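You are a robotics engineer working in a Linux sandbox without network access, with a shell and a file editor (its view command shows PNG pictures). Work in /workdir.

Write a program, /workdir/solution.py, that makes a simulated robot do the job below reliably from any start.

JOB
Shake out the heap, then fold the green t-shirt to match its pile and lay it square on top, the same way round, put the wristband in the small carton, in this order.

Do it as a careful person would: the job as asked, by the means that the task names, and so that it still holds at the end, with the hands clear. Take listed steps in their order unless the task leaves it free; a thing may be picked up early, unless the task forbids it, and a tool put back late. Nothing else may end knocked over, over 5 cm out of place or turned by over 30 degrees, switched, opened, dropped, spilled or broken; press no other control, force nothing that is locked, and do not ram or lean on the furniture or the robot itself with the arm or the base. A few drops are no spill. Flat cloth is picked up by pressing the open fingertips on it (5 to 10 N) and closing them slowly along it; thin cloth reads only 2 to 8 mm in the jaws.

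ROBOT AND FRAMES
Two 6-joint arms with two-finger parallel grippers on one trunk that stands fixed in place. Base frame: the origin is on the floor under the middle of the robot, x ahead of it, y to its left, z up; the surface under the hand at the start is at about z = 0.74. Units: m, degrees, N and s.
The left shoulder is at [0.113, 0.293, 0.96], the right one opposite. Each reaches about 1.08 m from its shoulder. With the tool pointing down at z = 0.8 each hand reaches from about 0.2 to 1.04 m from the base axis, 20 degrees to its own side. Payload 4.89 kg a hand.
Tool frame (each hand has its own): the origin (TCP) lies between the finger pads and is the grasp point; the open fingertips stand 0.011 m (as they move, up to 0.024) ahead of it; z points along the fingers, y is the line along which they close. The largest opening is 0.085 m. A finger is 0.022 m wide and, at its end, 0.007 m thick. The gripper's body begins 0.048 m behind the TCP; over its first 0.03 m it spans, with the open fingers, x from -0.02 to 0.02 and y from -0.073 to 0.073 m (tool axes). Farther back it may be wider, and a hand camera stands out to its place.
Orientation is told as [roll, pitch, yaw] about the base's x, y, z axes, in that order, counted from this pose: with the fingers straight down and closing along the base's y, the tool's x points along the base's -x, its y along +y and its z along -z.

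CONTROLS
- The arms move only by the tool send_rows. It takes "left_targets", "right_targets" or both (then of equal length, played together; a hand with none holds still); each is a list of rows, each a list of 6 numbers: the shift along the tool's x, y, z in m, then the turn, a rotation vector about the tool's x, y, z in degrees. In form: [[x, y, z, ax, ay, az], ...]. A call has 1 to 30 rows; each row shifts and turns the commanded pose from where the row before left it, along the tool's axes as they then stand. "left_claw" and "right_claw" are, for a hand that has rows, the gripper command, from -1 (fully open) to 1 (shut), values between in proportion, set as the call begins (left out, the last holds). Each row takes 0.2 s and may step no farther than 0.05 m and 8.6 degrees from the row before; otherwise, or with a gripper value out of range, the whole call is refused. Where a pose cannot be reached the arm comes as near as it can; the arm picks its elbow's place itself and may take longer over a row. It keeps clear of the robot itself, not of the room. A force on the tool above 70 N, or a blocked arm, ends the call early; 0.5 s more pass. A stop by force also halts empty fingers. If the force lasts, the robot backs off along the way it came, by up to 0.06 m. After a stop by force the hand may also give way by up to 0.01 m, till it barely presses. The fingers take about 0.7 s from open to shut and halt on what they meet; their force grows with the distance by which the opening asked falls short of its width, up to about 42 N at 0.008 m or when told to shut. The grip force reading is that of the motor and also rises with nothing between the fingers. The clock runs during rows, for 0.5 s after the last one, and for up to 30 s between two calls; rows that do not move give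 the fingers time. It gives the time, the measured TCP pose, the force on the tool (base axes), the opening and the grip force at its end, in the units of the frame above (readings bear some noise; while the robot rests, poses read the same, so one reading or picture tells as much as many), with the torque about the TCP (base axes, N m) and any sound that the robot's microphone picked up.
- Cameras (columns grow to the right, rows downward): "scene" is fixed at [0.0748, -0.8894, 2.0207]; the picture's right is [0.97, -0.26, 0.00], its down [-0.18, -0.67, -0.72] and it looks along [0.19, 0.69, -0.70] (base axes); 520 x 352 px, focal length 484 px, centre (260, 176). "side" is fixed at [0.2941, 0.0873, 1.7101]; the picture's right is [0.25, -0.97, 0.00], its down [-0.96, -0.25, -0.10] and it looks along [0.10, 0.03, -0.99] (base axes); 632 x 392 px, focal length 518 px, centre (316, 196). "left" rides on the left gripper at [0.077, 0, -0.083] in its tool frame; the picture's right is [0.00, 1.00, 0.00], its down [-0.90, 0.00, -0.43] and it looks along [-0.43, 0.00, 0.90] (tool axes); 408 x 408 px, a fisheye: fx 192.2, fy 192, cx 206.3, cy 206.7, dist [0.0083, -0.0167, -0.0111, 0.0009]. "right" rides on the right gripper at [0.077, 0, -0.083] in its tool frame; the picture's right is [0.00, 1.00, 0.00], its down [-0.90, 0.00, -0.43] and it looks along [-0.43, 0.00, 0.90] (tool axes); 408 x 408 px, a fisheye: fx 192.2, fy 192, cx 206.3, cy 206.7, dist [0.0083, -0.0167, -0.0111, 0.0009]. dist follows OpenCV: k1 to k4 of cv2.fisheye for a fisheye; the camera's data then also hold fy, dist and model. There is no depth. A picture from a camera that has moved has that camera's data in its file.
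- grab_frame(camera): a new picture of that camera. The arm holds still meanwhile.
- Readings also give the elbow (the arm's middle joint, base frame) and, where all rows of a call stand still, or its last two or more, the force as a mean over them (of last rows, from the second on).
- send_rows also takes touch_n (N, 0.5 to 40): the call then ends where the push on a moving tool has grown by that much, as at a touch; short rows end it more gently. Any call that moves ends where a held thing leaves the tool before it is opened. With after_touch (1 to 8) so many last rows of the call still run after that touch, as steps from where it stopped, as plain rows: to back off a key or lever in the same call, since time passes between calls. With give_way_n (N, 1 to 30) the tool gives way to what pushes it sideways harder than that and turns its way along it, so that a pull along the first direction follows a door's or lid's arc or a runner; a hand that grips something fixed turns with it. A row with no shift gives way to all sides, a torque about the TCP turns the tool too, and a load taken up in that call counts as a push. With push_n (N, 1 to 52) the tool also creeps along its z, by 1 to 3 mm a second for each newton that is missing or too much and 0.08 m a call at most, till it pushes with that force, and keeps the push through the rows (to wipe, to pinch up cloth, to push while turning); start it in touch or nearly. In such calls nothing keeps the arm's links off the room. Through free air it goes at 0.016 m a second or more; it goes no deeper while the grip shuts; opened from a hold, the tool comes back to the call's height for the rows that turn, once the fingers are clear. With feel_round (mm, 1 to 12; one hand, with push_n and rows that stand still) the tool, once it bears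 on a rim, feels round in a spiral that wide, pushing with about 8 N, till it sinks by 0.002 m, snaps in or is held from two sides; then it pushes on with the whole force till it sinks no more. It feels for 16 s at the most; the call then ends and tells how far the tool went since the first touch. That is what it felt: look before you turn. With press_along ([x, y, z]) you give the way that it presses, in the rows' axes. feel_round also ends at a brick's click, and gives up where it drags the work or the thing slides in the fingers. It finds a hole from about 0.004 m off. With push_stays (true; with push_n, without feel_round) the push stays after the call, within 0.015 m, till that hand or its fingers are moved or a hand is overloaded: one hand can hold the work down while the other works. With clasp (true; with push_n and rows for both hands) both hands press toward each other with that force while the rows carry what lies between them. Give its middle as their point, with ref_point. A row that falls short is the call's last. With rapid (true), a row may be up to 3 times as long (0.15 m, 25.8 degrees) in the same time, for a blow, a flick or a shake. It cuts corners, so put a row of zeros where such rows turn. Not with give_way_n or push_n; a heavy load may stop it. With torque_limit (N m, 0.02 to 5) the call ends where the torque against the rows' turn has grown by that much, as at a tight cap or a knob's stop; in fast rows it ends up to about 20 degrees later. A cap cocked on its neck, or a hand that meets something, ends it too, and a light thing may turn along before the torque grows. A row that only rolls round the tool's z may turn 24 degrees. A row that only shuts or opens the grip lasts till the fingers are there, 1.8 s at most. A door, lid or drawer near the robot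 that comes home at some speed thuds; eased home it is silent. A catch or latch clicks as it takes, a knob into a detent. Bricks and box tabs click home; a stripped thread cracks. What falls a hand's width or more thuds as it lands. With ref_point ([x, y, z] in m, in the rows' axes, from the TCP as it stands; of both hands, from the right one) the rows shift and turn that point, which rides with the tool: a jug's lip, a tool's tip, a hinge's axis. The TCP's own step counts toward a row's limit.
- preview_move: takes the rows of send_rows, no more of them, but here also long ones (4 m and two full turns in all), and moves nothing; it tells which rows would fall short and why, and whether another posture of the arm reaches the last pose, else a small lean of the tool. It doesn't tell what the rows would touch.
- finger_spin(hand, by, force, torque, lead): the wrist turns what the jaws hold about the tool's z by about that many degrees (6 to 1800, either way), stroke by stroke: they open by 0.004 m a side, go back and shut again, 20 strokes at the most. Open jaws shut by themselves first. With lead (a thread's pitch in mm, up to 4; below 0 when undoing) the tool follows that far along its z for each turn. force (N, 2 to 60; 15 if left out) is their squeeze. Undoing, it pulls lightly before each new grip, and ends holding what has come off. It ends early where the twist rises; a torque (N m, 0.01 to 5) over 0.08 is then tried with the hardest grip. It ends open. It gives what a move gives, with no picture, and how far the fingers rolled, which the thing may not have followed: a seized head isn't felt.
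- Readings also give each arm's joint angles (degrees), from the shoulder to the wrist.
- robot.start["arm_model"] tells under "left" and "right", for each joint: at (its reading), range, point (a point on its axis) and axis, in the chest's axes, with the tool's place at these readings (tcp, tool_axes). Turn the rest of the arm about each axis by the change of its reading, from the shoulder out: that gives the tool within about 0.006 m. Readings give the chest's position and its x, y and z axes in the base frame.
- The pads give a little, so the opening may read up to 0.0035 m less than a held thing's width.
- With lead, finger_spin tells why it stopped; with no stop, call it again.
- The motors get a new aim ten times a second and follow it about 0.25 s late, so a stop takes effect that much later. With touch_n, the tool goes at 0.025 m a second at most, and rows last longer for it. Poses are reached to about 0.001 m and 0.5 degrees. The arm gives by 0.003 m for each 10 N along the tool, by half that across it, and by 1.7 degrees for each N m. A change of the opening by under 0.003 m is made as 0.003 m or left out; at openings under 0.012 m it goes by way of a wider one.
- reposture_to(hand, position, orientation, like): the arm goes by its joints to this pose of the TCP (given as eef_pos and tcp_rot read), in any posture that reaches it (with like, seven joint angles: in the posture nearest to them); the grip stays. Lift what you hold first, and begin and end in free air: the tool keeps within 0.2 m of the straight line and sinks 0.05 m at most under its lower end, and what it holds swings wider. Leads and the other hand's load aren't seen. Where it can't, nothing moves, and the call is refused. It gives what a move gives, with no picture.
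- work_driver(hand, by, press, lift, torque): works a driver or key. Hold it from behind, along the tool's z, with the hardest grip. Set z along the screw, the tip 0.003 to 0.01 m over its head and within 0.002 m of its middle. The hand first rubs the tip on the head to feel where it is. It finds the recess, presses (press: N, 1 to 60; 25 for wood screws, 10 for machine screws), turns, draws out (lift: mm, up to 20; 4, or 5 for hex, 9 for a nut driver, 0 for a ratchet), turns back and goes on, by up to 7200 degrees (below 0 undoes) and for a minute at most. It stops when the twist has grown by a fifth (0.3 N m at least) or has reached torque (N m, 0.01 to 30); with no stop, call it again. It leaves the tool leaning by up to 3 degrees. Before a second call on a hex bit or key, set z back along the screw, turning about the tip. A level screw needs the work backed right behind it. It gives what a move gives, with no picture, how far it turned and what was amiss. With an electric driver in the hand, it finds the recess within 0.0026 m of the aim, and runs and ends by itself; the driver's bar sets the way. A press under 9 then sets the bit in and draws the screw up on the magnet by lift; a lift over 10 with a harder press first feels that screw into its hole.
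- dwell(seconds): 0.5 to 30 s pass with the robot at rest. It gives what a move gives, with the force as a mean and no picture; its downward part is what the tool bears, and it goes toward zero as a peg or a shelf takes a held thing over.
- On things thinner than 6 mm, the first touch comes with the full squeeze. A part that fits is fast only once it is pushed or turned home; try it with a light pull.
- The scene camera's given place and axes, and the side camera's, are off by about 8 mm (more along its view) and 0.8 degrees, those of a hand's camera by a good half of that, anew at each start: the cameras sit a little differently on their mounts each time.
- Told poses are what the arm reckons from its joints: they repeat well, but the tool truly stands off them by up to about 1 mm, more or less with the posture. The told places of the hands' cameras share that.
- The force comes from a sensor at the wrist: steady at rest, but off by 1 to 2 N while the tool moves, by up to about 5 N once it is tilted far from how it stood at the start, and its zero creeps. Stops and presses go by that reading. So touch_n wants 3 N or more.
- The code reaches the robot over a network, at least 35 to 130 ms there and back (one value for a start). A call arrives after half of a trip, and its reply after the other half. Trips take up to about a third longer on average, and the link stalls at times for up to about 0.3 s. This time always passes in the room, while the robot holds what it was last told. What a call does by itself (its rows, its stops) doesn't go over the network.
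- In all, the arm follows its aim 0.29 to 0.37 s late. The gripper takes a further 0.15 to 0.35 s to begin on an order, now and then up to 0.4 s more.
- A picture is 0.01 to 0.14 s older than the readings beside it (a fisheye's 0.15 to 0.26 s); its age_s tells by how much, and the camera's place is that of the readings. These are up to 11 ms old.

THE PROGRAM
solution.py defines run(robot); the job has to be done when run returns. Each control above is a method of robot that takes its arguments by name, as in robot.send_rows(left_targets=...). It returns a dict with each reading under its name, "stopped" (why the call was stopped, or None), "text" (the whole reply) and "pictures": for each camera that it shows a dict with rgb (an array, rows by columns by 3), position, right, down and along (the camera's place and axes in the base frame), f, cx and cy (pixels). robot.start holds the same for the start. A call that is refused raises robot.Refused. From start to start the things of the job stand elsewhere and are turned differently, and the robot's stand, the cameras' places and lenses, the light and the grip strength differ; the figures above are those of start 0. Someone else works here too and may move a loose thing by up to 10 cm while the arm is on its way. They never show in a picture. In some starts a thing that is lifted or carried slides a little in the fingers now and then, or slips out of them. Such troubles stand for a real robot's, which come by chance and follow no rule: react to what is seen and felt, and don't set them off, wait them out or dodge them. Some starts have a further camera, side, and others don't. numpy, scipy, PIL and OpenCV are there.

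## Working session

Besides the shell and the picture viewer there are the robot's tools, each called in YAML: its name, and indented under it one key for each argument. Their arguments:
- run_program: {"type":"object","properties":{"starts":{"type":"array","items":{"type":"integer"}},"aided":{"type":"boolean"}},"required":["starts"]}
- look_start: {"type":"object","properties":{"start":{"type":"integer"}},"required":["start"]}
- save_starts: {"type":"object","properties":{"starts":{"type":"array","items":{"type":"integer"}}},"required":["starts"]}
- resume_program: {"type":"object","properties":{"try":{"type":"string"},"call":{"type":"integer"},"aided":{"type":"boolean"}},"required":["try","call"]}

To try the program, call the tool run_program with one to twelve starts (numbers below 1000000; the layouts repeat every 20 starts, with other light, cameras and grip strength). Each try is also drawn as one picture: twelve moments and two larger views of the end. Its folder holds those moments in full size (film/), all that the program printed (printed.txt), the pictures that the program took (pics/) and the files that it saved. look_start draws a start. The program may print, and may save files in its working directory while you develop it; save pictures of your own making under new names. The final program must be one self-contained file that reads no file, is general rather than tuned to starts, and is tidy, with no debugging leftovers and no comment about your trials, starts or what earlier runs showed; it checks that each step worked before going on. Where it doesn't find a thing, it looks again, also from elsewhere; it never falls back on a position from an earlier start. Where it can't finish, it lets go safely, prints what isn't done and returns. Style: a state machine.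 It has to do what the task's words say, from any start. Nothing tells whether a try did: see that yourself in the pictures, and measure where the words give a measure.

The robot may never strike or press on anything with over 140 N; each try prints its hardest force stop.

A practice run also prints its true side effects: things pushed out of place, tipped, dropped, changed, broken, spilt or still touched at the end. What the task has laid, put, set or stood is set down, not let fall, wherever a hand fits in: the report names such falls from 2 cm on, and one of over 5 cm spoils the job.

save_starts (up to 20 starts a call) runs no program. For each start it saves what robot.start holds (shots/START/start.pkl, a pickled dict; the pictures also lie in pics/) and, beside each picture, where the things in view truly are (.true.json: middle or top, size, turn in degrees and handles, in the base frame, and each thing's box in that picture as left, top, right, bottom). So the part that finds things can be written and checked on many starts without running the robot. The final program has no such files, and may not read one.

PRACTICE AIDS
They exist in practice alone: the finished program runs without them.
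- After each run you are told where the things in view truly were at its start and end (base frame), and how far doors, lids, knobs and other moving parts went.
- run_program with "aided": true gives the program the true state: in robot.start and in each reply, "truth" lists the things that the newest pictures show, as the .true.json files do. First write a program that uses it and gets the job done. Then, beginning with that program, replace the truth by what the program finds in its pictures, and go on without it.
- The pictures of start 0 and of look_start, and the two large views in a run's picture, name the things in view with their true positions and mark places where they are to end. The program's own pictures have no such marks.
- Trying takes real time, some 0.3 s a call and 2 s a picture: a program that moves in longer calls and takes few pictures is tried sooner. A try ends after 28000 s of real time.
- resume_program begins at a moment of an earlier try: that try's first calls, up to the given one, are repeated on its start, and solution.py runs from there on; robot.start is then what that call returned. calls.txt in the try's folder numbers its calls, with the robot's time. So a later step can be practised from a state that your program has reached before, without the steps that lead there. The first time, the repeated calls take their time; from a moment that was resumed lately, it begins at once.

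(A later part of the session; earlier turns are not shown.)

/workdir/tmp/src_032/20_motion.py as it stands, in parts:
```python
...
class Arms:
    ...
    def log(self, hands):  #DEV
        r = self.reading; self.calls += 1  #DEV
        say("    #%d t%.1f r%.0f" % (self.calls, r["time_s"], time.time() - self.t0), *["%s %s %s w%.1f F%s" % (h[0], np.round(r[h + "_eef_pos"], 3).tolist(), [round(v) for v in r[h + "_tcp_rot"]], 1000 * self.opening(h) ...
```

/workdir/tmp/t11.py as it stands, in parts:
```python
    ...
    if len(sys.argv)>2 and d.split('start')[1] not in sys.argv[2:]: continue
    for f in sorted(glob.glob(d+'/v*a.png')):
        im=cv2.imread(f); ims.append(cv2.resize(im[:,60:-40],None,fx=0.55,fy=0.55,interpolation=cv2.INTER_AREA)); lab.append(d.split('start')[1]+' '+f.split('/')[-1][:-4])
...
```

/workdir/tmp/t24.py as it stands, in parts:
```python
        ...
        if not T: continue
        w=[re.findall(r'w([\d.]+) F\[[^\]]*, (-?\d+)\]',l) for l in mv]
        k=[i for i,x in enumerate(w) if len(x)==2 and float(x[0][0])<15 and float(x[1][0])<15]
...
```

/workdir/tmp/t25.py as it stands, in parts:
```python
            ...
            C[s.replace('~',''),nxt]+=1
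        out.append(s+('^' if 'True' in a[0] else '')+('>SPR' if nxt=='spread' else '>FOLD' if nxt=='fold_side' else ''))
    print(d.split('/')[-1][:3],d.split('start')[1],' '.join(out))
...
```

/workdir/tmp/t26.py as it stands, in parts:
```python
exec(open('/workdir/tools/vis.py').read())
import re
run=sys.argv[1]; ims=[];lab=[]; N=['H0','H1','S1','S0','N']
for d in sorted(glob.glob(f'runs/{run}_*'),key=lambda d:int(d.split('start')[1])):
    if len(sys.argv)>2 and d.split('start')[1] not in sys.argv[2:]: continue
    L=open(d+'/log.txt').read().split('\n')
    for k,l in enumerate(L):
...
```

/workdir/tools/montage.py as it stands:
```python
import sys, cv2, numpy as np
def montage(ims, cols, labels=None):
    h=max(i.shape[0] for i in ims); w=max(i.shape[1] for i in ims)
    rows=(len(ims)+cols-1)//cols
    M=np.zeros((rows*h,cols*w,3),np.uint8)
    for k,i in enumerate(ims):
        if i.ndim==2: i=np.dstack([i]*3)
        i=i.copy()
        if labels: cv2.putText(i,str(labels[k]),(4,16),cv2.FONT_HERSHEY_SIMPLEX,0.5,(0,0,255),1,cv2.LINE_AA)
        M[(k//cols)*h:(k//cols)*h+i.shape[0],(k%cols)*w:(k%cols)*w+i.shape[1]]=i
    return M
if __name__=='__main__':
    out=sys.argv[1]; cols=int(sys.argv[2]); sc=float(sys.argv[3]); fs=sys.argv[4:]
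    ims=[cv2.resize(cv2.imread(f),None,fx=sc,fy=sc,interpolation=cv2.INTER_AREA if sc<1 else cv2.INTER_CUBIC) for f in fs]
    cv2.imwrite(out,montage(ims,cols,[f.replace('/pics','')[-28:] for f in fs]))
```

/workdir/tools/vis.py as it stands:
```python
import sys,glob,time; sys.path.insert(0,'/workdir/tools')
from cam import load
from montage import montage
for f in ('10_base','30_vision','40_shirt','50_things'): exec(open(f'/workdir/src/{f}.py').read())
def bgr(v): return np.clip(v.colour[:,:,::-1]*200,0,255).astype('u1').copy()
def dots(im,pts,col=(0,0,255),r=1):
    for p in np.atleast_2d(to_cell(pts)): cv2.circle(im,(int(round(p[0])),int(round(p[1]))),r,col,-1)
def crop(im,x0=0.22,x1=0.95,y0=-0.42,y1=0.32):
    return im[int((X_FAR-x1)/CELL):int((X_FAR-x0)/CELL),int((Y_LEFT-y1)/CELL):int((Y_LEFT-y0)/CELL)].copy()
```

View /workdir/tmp/m.png

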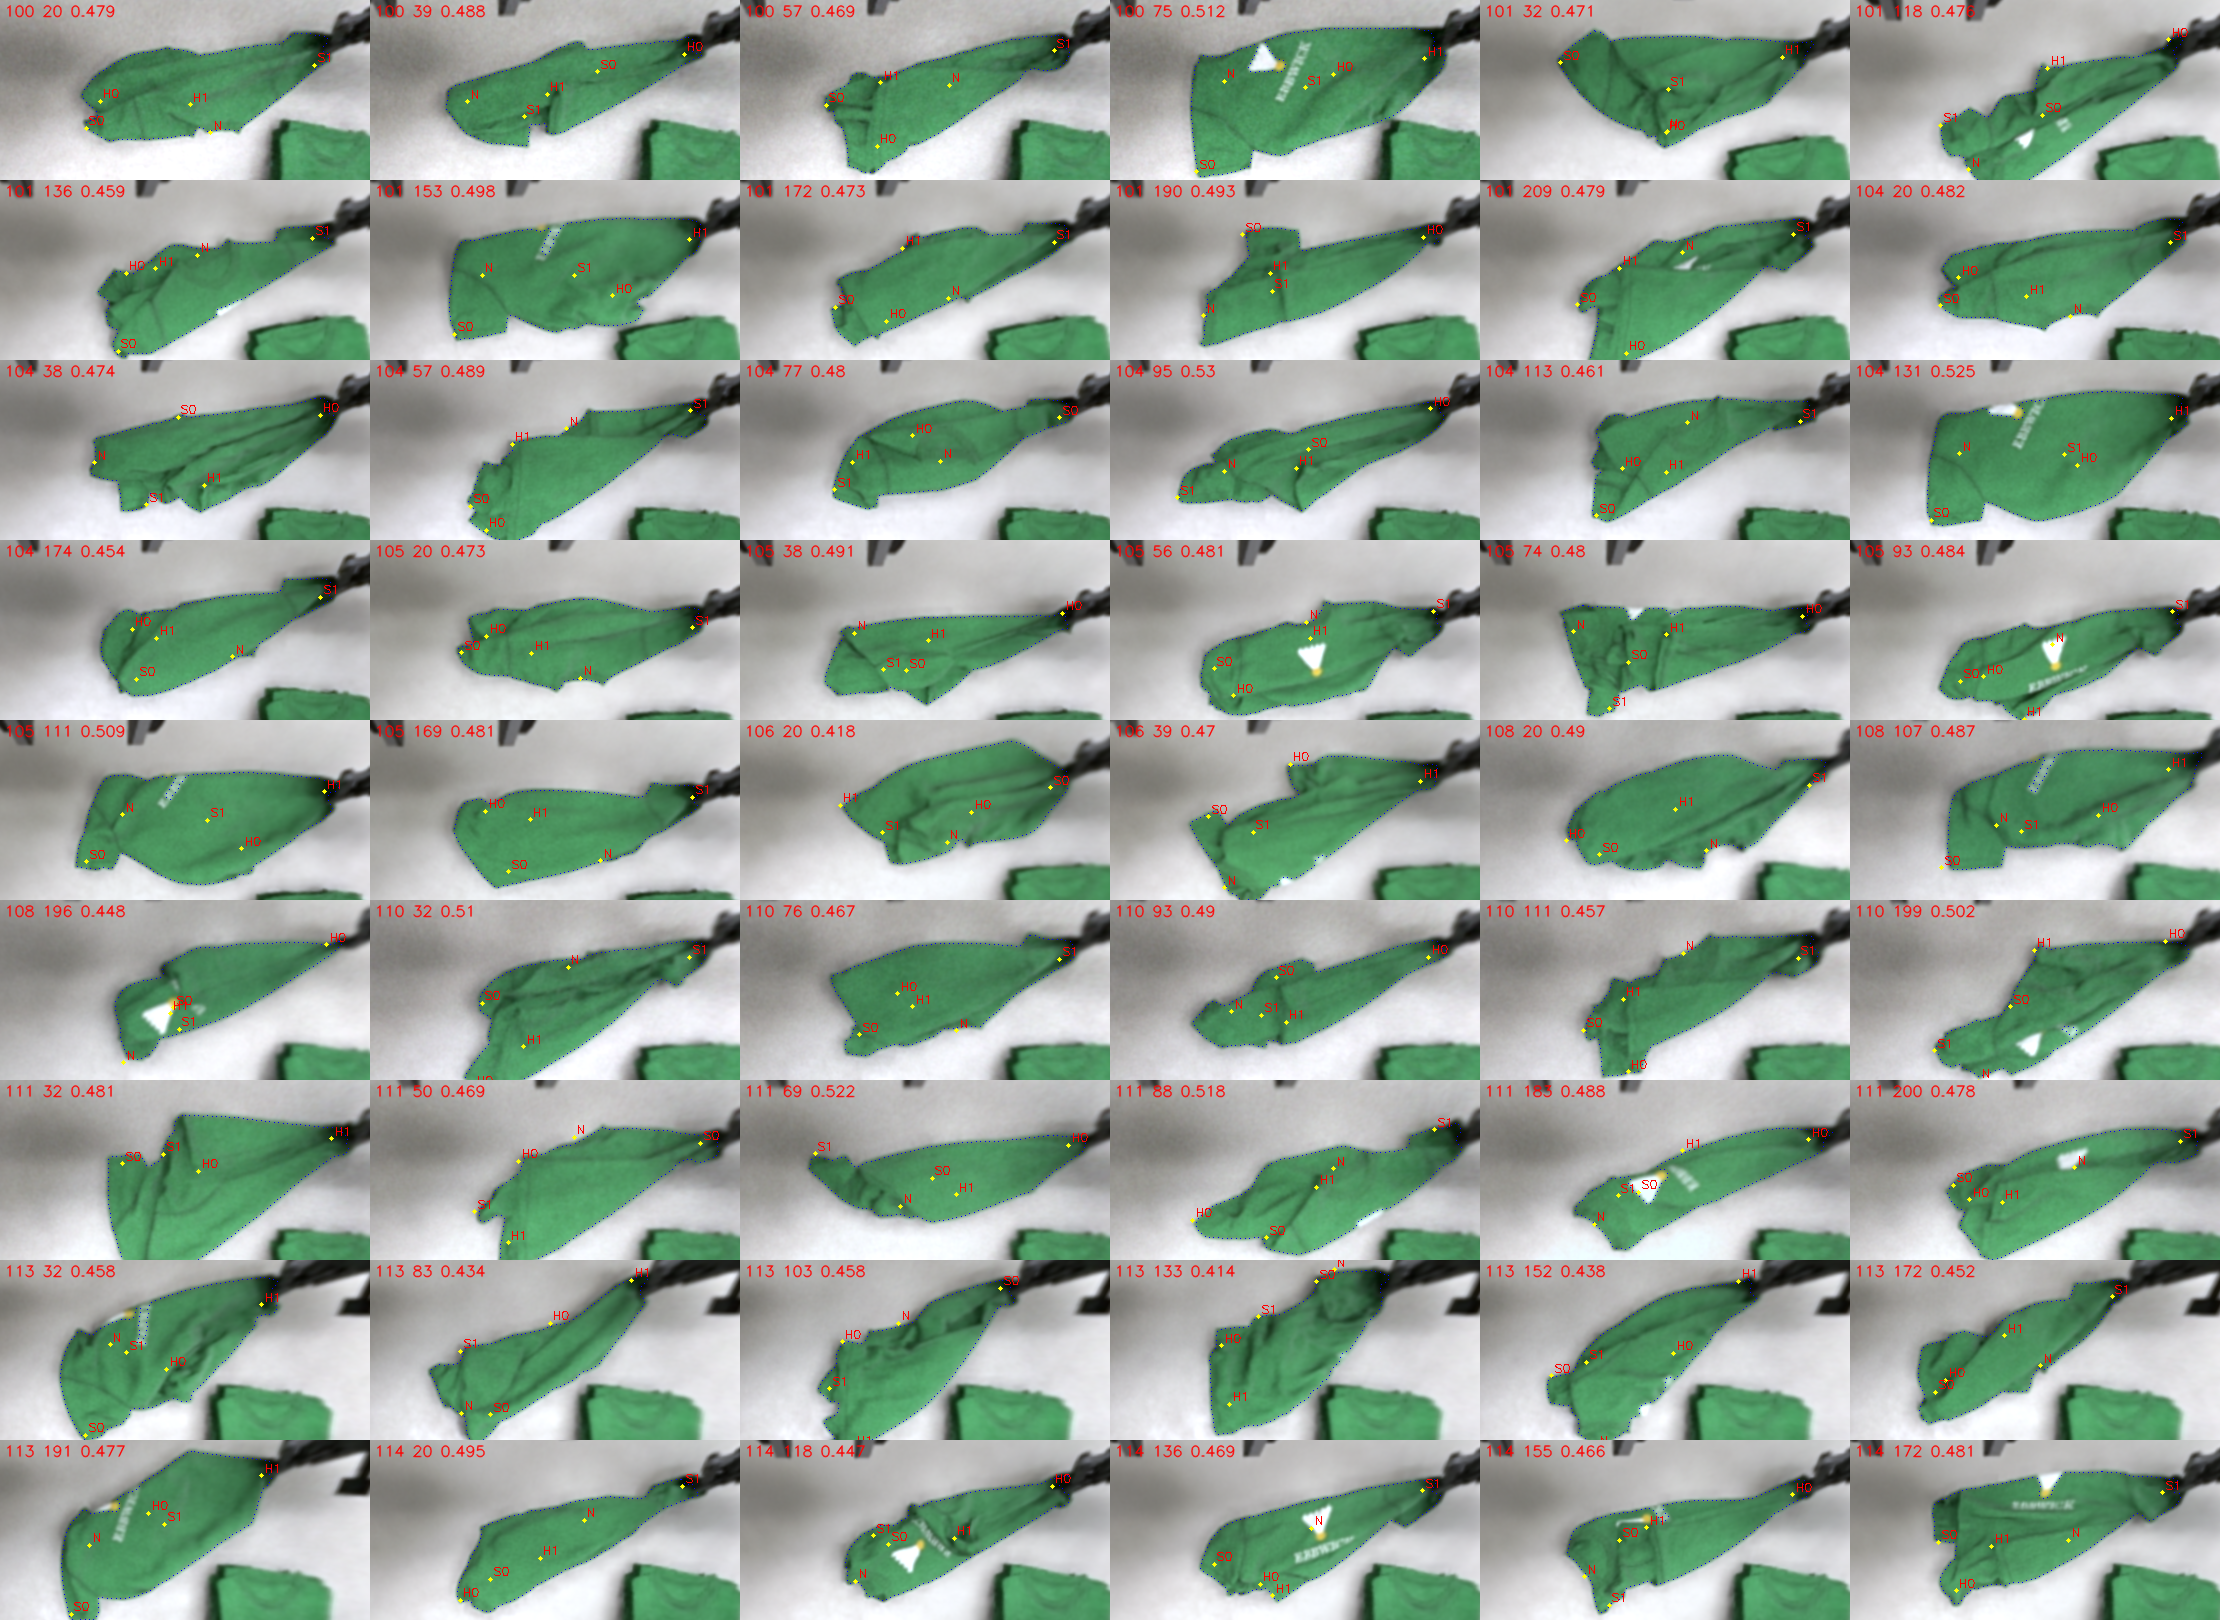

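```bash
cd /workdir && for r in 022 032; do python tmp/t20.py $r | grep pull_apart | awk '{$1=""; print}' | sed 's/line [0-9.]*//; s/open [0-9.]* |//; s/area//' ; done | sed 's/([ 0-9]*)//g' | sort | cut -c1-110 | grep -E "^ r:(H1 l:S0|S1 l:H0|H0 l:S1|S0 l:H1)" | awk '{print}' | head -80; echo; for r in 022 032; do python tmp/t20.py $r | grep pull_apart | sed 's/([ 0-9]*)//g' | grep -vE " r:(H1 l:S0|S1 l:H0|H0 l:S1|S0 l:H1)" | grep -oE "\] [0-9.]+ \[[^]]*\] -?[0-9]+" | awk '{print $2"@"$NF}' ; done | sort -n | head -30 | tr '\n' ' '
```

```text
 r:H0 l:S1    0.061 [0.71 0.91 0.14] 3.18 [0.609 0.029] -9 False -> shake
 r:H0 l:S1    0.093 [0.26 0.5 0.27] 1.57 [0.581 0.1 ] -54 True -> shake
 r:H0 l:S1    0.100 [0.67 0.24 0.99] 3.25 [ 0.519 -0.203] 6 False -> shake
 r:H0 l:S1    0.103 [0.43 0.92 0.98] 3.19 [ 0.772 -0.235] 184 False -> shake
 r:H0 l:S1    0.104 [0.29 0.32 0.27] 1.46 [0.544 0.077] -38 True -> shake
 r:H0 l:S1    0.106 [0.23 0.23 0.25] 1.16 [0.546 0.071] -42 True -> shake
 r:H0 l:S1    0.106 [0.57 0.76 0.94] 3.42 [0.597 0.164] -71 False -> shake
 r:H0 l:S1    0.107 [0.59 0.57 0.95] 3.28 [0.79 0.103] 187 False -> shake
 r:H0 l:S1    0.107 [0.63 0.96 0.6 ] 3.46 [ 0.552 -0.032] -27 False -> shake
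 r:H0 l:S1    0.108 [0.25 0.29 0.26] 1.31 [0.54 0.1 ] -46 True -> shake
 r:H0 l:S1    0.108 [0.51 0.86 0.61] 2.99 [ 0.788 -0.259] 174 False -> shake
 r:H0 l:S1    0.110 [0.34 0.23 0.26] 1.51 [0.589 0.055] -40 True -> shake
 r:H0 l:S1    0.113 [0.54 0.98 0.65] 3.26 [0.691 0.19 ] -96 False -> shake
 r:H0 l:S1    0.113 [0.65 0.86 0.67] 3.48 [ 0.509 -0.047] -23 False -> shake
 r:H0 l:S1    0.114 [0.6 0.65 1. ] 3.44 [0.774 0.077] 193 False -> shake
 r:H0 l:S1    0.116 [0.27 0.32 0.29] 1.41 [0.517 0.079] -33 True -> shake
 r:H0 l:S1    0.116 [0.38 0.26 0.27] 1.66 [0.504 0.055] -34 True -> shake
 r:H0 l:S1    0.118 [0.4 0.26 0.27] 1.72 [0.506 0.039] -38 True -> shake
 r:H0 l:S1    0.118 [0.54 0.61 0.89] 3.12 [0.776 0.089] 193 False -> shake
 r:H0 l:S1    0.119 [0.18 0.29 0.25] 1.06 [0.486 0.075] -39 True -> shake
 r:H0 l:S1    0.120 [0.38 0.21 0.33] 1.68 [0.519 0.062] -39 True -> shake
 r:H0 l:S1    0.120 [0.58 0.43 0.4 ] 2.55 [0.494 0.089] -40 True -> shake
 r:H0 l:S1    0.121 [0.27 0.25 0.34] 1.39 [0.506 0.072] -40 True -> shake
 r:H1 l:S0    0.065 [0.54 1. 0.62] 3.25 [ 0.661 -0.227] 21 False -> shake
 r:H1 l:S0    0.074 [0.47 0.92 0.62] 2.95 [ 0.781 -0.283] 181 False -> shake
 r:H1 l:S0    0.084 [0.65 0.6 0.91] 3.45 [ 0.781 -0.126] 188 False -> shake
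 r:H1 l:S0    0.089 [0.48 1. 0.55] 2.98 [0.673 0.074] -41 False -> shake
 r:H1 l:S0    0.092 [0.39 0.61 0.37] 2.14 [0.617 0.124] -53 False -> spread
 r:H1 l:S0    0.093 [0.52 0.96 0.67] 3.17 [ 0.768 -0.266] 176 False -> shake
 r:H1 l:S0    0.093 [0.68 1. 0.39] 3.42 [ 0.579 -0.038] -28 False -> shake
 r:H1 l:S0    0.103 [0.46 0.29 0.4 ] 2.08 [0.546 0.061] -40 False -> spread
 r:H1 l:S0    0.103 [0.49 0.2 0.23] 1.91 [0.529 0.04 ] -40 False -> spread
 r:H1 l:S0    0.103 [0.59 0.25 0.42] 2.44 [0.536 0.056] -38 False -> shake
 r:H1 l:S0    0.104 [0.31 0.31 0.26] 1.5 [0.558 0.056] -40 False -> spread
 r:H1 l:S0    0.104 [0.4 0.29 0.36] 1.86 [0.552 0.058] -42 False -> spread
 r:H1 l:S0    0.104 [0.43 0.37 0.25] 1.9 [0.571 0.1 ] -52 False -> spread
 r:H1 l:S0    0.105 [0.25 0.3 0.3 ] 1.36 [0.557 0.05 ] -40 False -> spread
 r:H1 l:S0    0.106 [0.2 0.25 0.18] 1.04 [0.543 0.036] -36 False -> spread
 r:H1 l:S0    0.106 [0.38 0.48 0.49] 2.12 [0.53 0.099] -19 False -> spread
 r:H1 l:S0    0.107 [0.32 0.28 0.38] 1.6 [0.545 0.063] -40 False -> spread
 r:H1 l:S0    0.107 [0.44 0.33 0.48] 2.14 [0.584 0.179] -41 False -> spread
 r:H1 l:S0    0.108 [0.46 0.34 0.53] 2.25 [0.513 0.011] -30 False -> spread
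 r:H1 l:S0    0.110 [0.32 0.29 0.35] 1.58 [0.558 0.102] -45 False -> spread
 r:H1 l:S0    0.111 [0.58 1. 0.53] 3.26 [0.693 0.185] 263 True -> shake
 r:H1 l:S0    0.114 [0.36 0.63 0.21] 1.91 [0.561 0.058] -45 False -> spread
 r:H1 l:S0    0.116 [0.21 0.26 0.25] 1.14 [0.53 0.044] -41 False -> spread
 r:H1 l:S0    0.116 [0.65 0.61 0.77] 3.32 [ 0.639 -0.381] 70 False -> shake
 r:H1 l:S0    0.123 [0.28 0.28 0.32] 1.45 [0.501 0.064] -40 False -> spread
 r:H1 l:S0    0.124 [0.58 0.28 0.42] 2.44 [0.525 0.177] -41 False -> shake
 r:H1 l:S0    0.126 [0.41 0.47 0.37] 2.08 [0.485 0.105] -34 False -> spread
 r:H1 l:S0    0.127 [0.22 0.26 0.35] 1.26 [0.503 0.066] -35 False -> spread
 r:H1 l:S0    0.127 [0.26 0.26 0.26] 1.3 [0.531 0.06 ] -44 False -> spread
 r:H1 l:S0    0.128 [0.3 0.28 0.35] 1.54 [0.522 0.048] -44 False -> spread
 r:H1 l:S0    0.140 [0.21 0.28 0.21] 1.11 [0.488 0.052] -39 False -> spread
 r:S0 l:H1    0.084 [0.68 1. 0.34] 3.39 [ 0.772 -0.155] 159 False -> shake
 r:S0 l:H1    0.089 [0.62 0.86 0.78] 3.49 [0.655 0.149] -68 False -> shake
 r:S0 l:H1    0.091 [0.34 0.8 0.24] 2.05 [ 0.565 -0.168] 29 False -> spread
 r:S0 l:H1    0.092 [0.54 0.75 0.21] 2.58 [ 0.581 -0.175] 32 False -> shake
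 r:S0 l:H1    0.094 [0.22 0.19 0.54] 1.41 [ 0.557 -0.287] 47 True -> shake
 r:S0 l:H1    0.094 [0.34 0.25 0.55] 1.83 [ 0.603 -0.285] 45 False -> spread
 r:S0 l:H1    0.098 [0.27 0.17 0.51] 1.49 [ 0.565 -0.225] 51 True -> shake
 r:S0 l:H1    0.098 [0.69 0.85 0.63] 3.55 [ 0.782 -0.14 ] 173 False -> shake
 r:S0 l:H1    0.099 [0.31 0.28 0.43] 1.65 [ 0.553 -0.257] 40 False -> spread
 r:S0 l:H1    0.100 [0.49 0.53 0.84] 2.83 [ 0.655 -0.165] 66 True -> shake
 r:S0 l:H1    0.105 [0.27 0.27 0.27] 1.36 [ 0.51 -0.225] 36 True -> shake
 r:S0 l:H1    0.108 [0.67 0.78 0.69] 3.5 [0.648 0.158] -67 False -> shake
 r:S0 l:H1    0.116 [0.33 0.15 0.41] 1.56 [ 0.509 -0.232] 44 True -> shake
 r:S0 l:H1    0.119 [0.31 0.18 0.45] 1.57 [ 0.554 -0.269] 48 True -> shake
 r:S0 l:H1    0.124 [0.31 0.23 0.66] 1.84 [ 0.497 -0.264] 41 True -> shake
 r:S0 l:H1    0.129 [0.53 0.52 0.31] 2.41 [ 0.534 -0.143] 49 True -> shake
 r:S1 l:H0    0.086 [0.59 0.46 0.71] 2.96 [ 0.642 -0.299] 49 False -> shake
 r:S1 l:H0    0.092 [0.27 0.23 0.26] 1.31 [ 0.579 -0.284] 42 False -> spread
 r:S1 l:H0    0.093 [0.53 0.84 0.34] 2.76 [ 0.616 -0.135] 24 False -> shake
 r:S1 l:H0    0.097 [0.4 0.31 0.46] 1.98 [ 0.541 -0.182] 32 False -> spread
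 r:S1 l:H0    0.099 [0.53 0.73 0.37] 2.7 [ 0.549 -0.185] 31 False -> shake
 r:S1 l:H0    0.100 [0.29 0.28 0.29] 1.43 [ 0.551 -0.183] 31 False -> spread
 r:S1 l:H0    0.102 [0.41 0.6 0.37] 2.19 [ 0.552 -0.195] 35 False -> spread
 r:S1 l:H0    0.105 [0.33 0.36 0.29] 1.64 [ 0.534 -0.221] 36 False -> spread
 r:S1 l:H0    0.105 [0.44 0.32 0.41] 2.03 [ 0.54 -0.172] 33 False -> spread
 r:S1 l:H0    0.107 [0.5 0.37 0.44] 2.31 [ 0.625 -0.279] 50 False -> spread

2.15@181 2.28@177 2.66@173 2.67@174 2.68@169 2.8@220 2.88@201 2.89@170 2.9@176 2.93@175 2.94@261 2.95@-37 2.95@171 3.01@173 3.05@182 3.05@6 3.09@181 3.1@170 3.1@194 3.11@7 3.14@181 3.16@174 3.16@191 3.2@173 3.2@175 3.23@9 3.24@260 3.25@158 3.28@60 3.29@169 
```

```bash
cd /workdir && cat > tmp/t27.py <<'E'
# views before and after each spread that did not end flat
exec(open('/workdir/tools/vis.py').read())
import re
ims=[];lab=[]
for run in sys.argv[1:]:
  for d in sorted(glob.glob(f'runs/{run}_*'),key=lambda d:int(d.split('start')[1])):
    L=open(d+'/log.txt').read().split('\n'); S=[(k,l.split()[1],int(l.split()[-1])) for k,l in enumerate(L) if l.startswith('==')]
    A=sorted(glob.glob(d+'/v*a.png')); num=lambda f:int(f.split('/v')[1][:3])
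    for i,(k,n,c) in enumerate(S):
        if n=='spread' and i+2<len(S) and S[i+2][1]!='fold_side':
            before=[f for f in A if num(f)<=c][-1]; after=[f for f in A if num(f)>c][0]
            for f in (before,after): ims.append(cv2.resize(cv2.imread(f)[:,60:-40],None,fx=0.7,fy=0.7,interpolation=cv2.INTER_AREA)); lab.append(d.split('/')[1].replace('start','')+' '+f.split('/')[-1][:-4])
            print(lab[-2],[l for l in L[k:S[i+2][0]] if l.startswith(('flat','span','SETB'))],re.findall(r' w([\d.]+)',L[k+2]))
cv2.imwrite('tmp/m.png',montage(ims,6,lab)); print(len(ims))
E
python tmp/t27.py 022 032
```

```text
022_4 v087a ['span 0.383 0.303'] ['2.0', '2.0']
022_4 v124a ['span 0.326 0.291'] ['2.0', '3.2']
022_5 v198a ['span 0.325 0.29'] ['2.7', '3.7']
022_8 v055a ['span 0.291 0.256'] ['3.4', '3.4']
022_8 v085a ['span 0.324 0.289', 'flat? 17 [0.292 0.151 0.175 0.189 0.138 0.125] -0.013 [2.45 0.  ]'] ['3.4', '3.0']
022_8 v098a ['span 0.33 0.295', 'flat? 2 [0.218 0.142 0.167 0.176 0.131 0.09 ] -0.017 [1.35 0.  ]'] ['4.9', '4.2']
022_12 v033a ['span 0.312 0.292', 'flat? 1 [0.16  0.169 0.162 0.162 0.165 0.161] -0.02 [0.91 1.26]'] ['3.2', '4.0']
022_12 v045a ['span 0.335 0.3', 'flat? 31 [0.283 0.154 0.154 0.197 0.108 0.116] -0.003 [1.47 0.  ]'] ['2.9', '3.2']
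022_17 v142a ['span 0.325 0.29', 'flat? 0 [0.167 0.163 0.166 0.165 0.161 0.164] -0.022 [0.98 1.06]'] ['3.6', '4.1']
022_17 v174a ['span 0.329 0.294', 'flat? -2 [0.17  0.161 0.166 0.164 0.165 0.176] -0.013 [0.93 1.03]'] ['5.6', '6.5']
022_17 v205a ['span 0.332 0.297', 'flat? -8 [0.164 0.172 0.167 0.167 0.171 0.169] -0.004 [0.52 1.38]'] ['4.1', '3.2']
022_19 v091a ['span 0.254 0.219'] ['6.7', '1.9']
022_19 v164a ['span 0.222 0.202'] ['6.7', '5.2']
022_19 v226a ['span 0.274 0.239', 'flat? -1 [0.148 0.17  0.165 0.167 0.172 0.168] -0.024 [0.   1.28]'] ['5.9', '1.9']
032_104 v141a ['span 0.324 0.289', 'flat? 15 [0.286 0.151 0.175 0.185 0.141 0.141] -0.007 [2.5  0.01]'] ['3.3', '3.3']
032_104 v154a ['span 0.334 0.299', 'flat? -2 [0.219 0.142 0.168 0.171 0.133 0.114] -0.011 [1.55 0.01]'] ['4.4', '3.3']
032_105 v149a ['span 0.337 0.302'] ['2.4', '2.7']
032_110 v043a ['span 0.323 0.288', 'flat? 25 [0.3   0.153 0.171 0.192 0.131 0.148] 0.005 [1.9  0.03]'] ['3.6', '3.2']
032_110 v056a ['span 0.33 0.295', 'flat? -16 [0.168 0.166 0.165 0.165 0.16  0.163] -0.009 [0.2  1.13]'] ['3.2', '3.2']
032_113 v206a ['span 0.357 0.307', 'flat? -18 [0.167 0.167 0.162 0.161 0.161 0.165] -0.017 [0.11 1.25]'] ['2.9', '2.9']
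032_114 v031a ['span 0.312 0.292', 'flat? 0 [0.166 0.176 0.168 0.17  0.171 0.162] -0.001 [0.42 1.07]'] ['3.8', '2.8']
032_114 v183a ['span 0.325 0.29'] ['3.5', '3.2']
032_114 v196a ['span 0.312 0.292'] ['3.8', '2.4']
46
```

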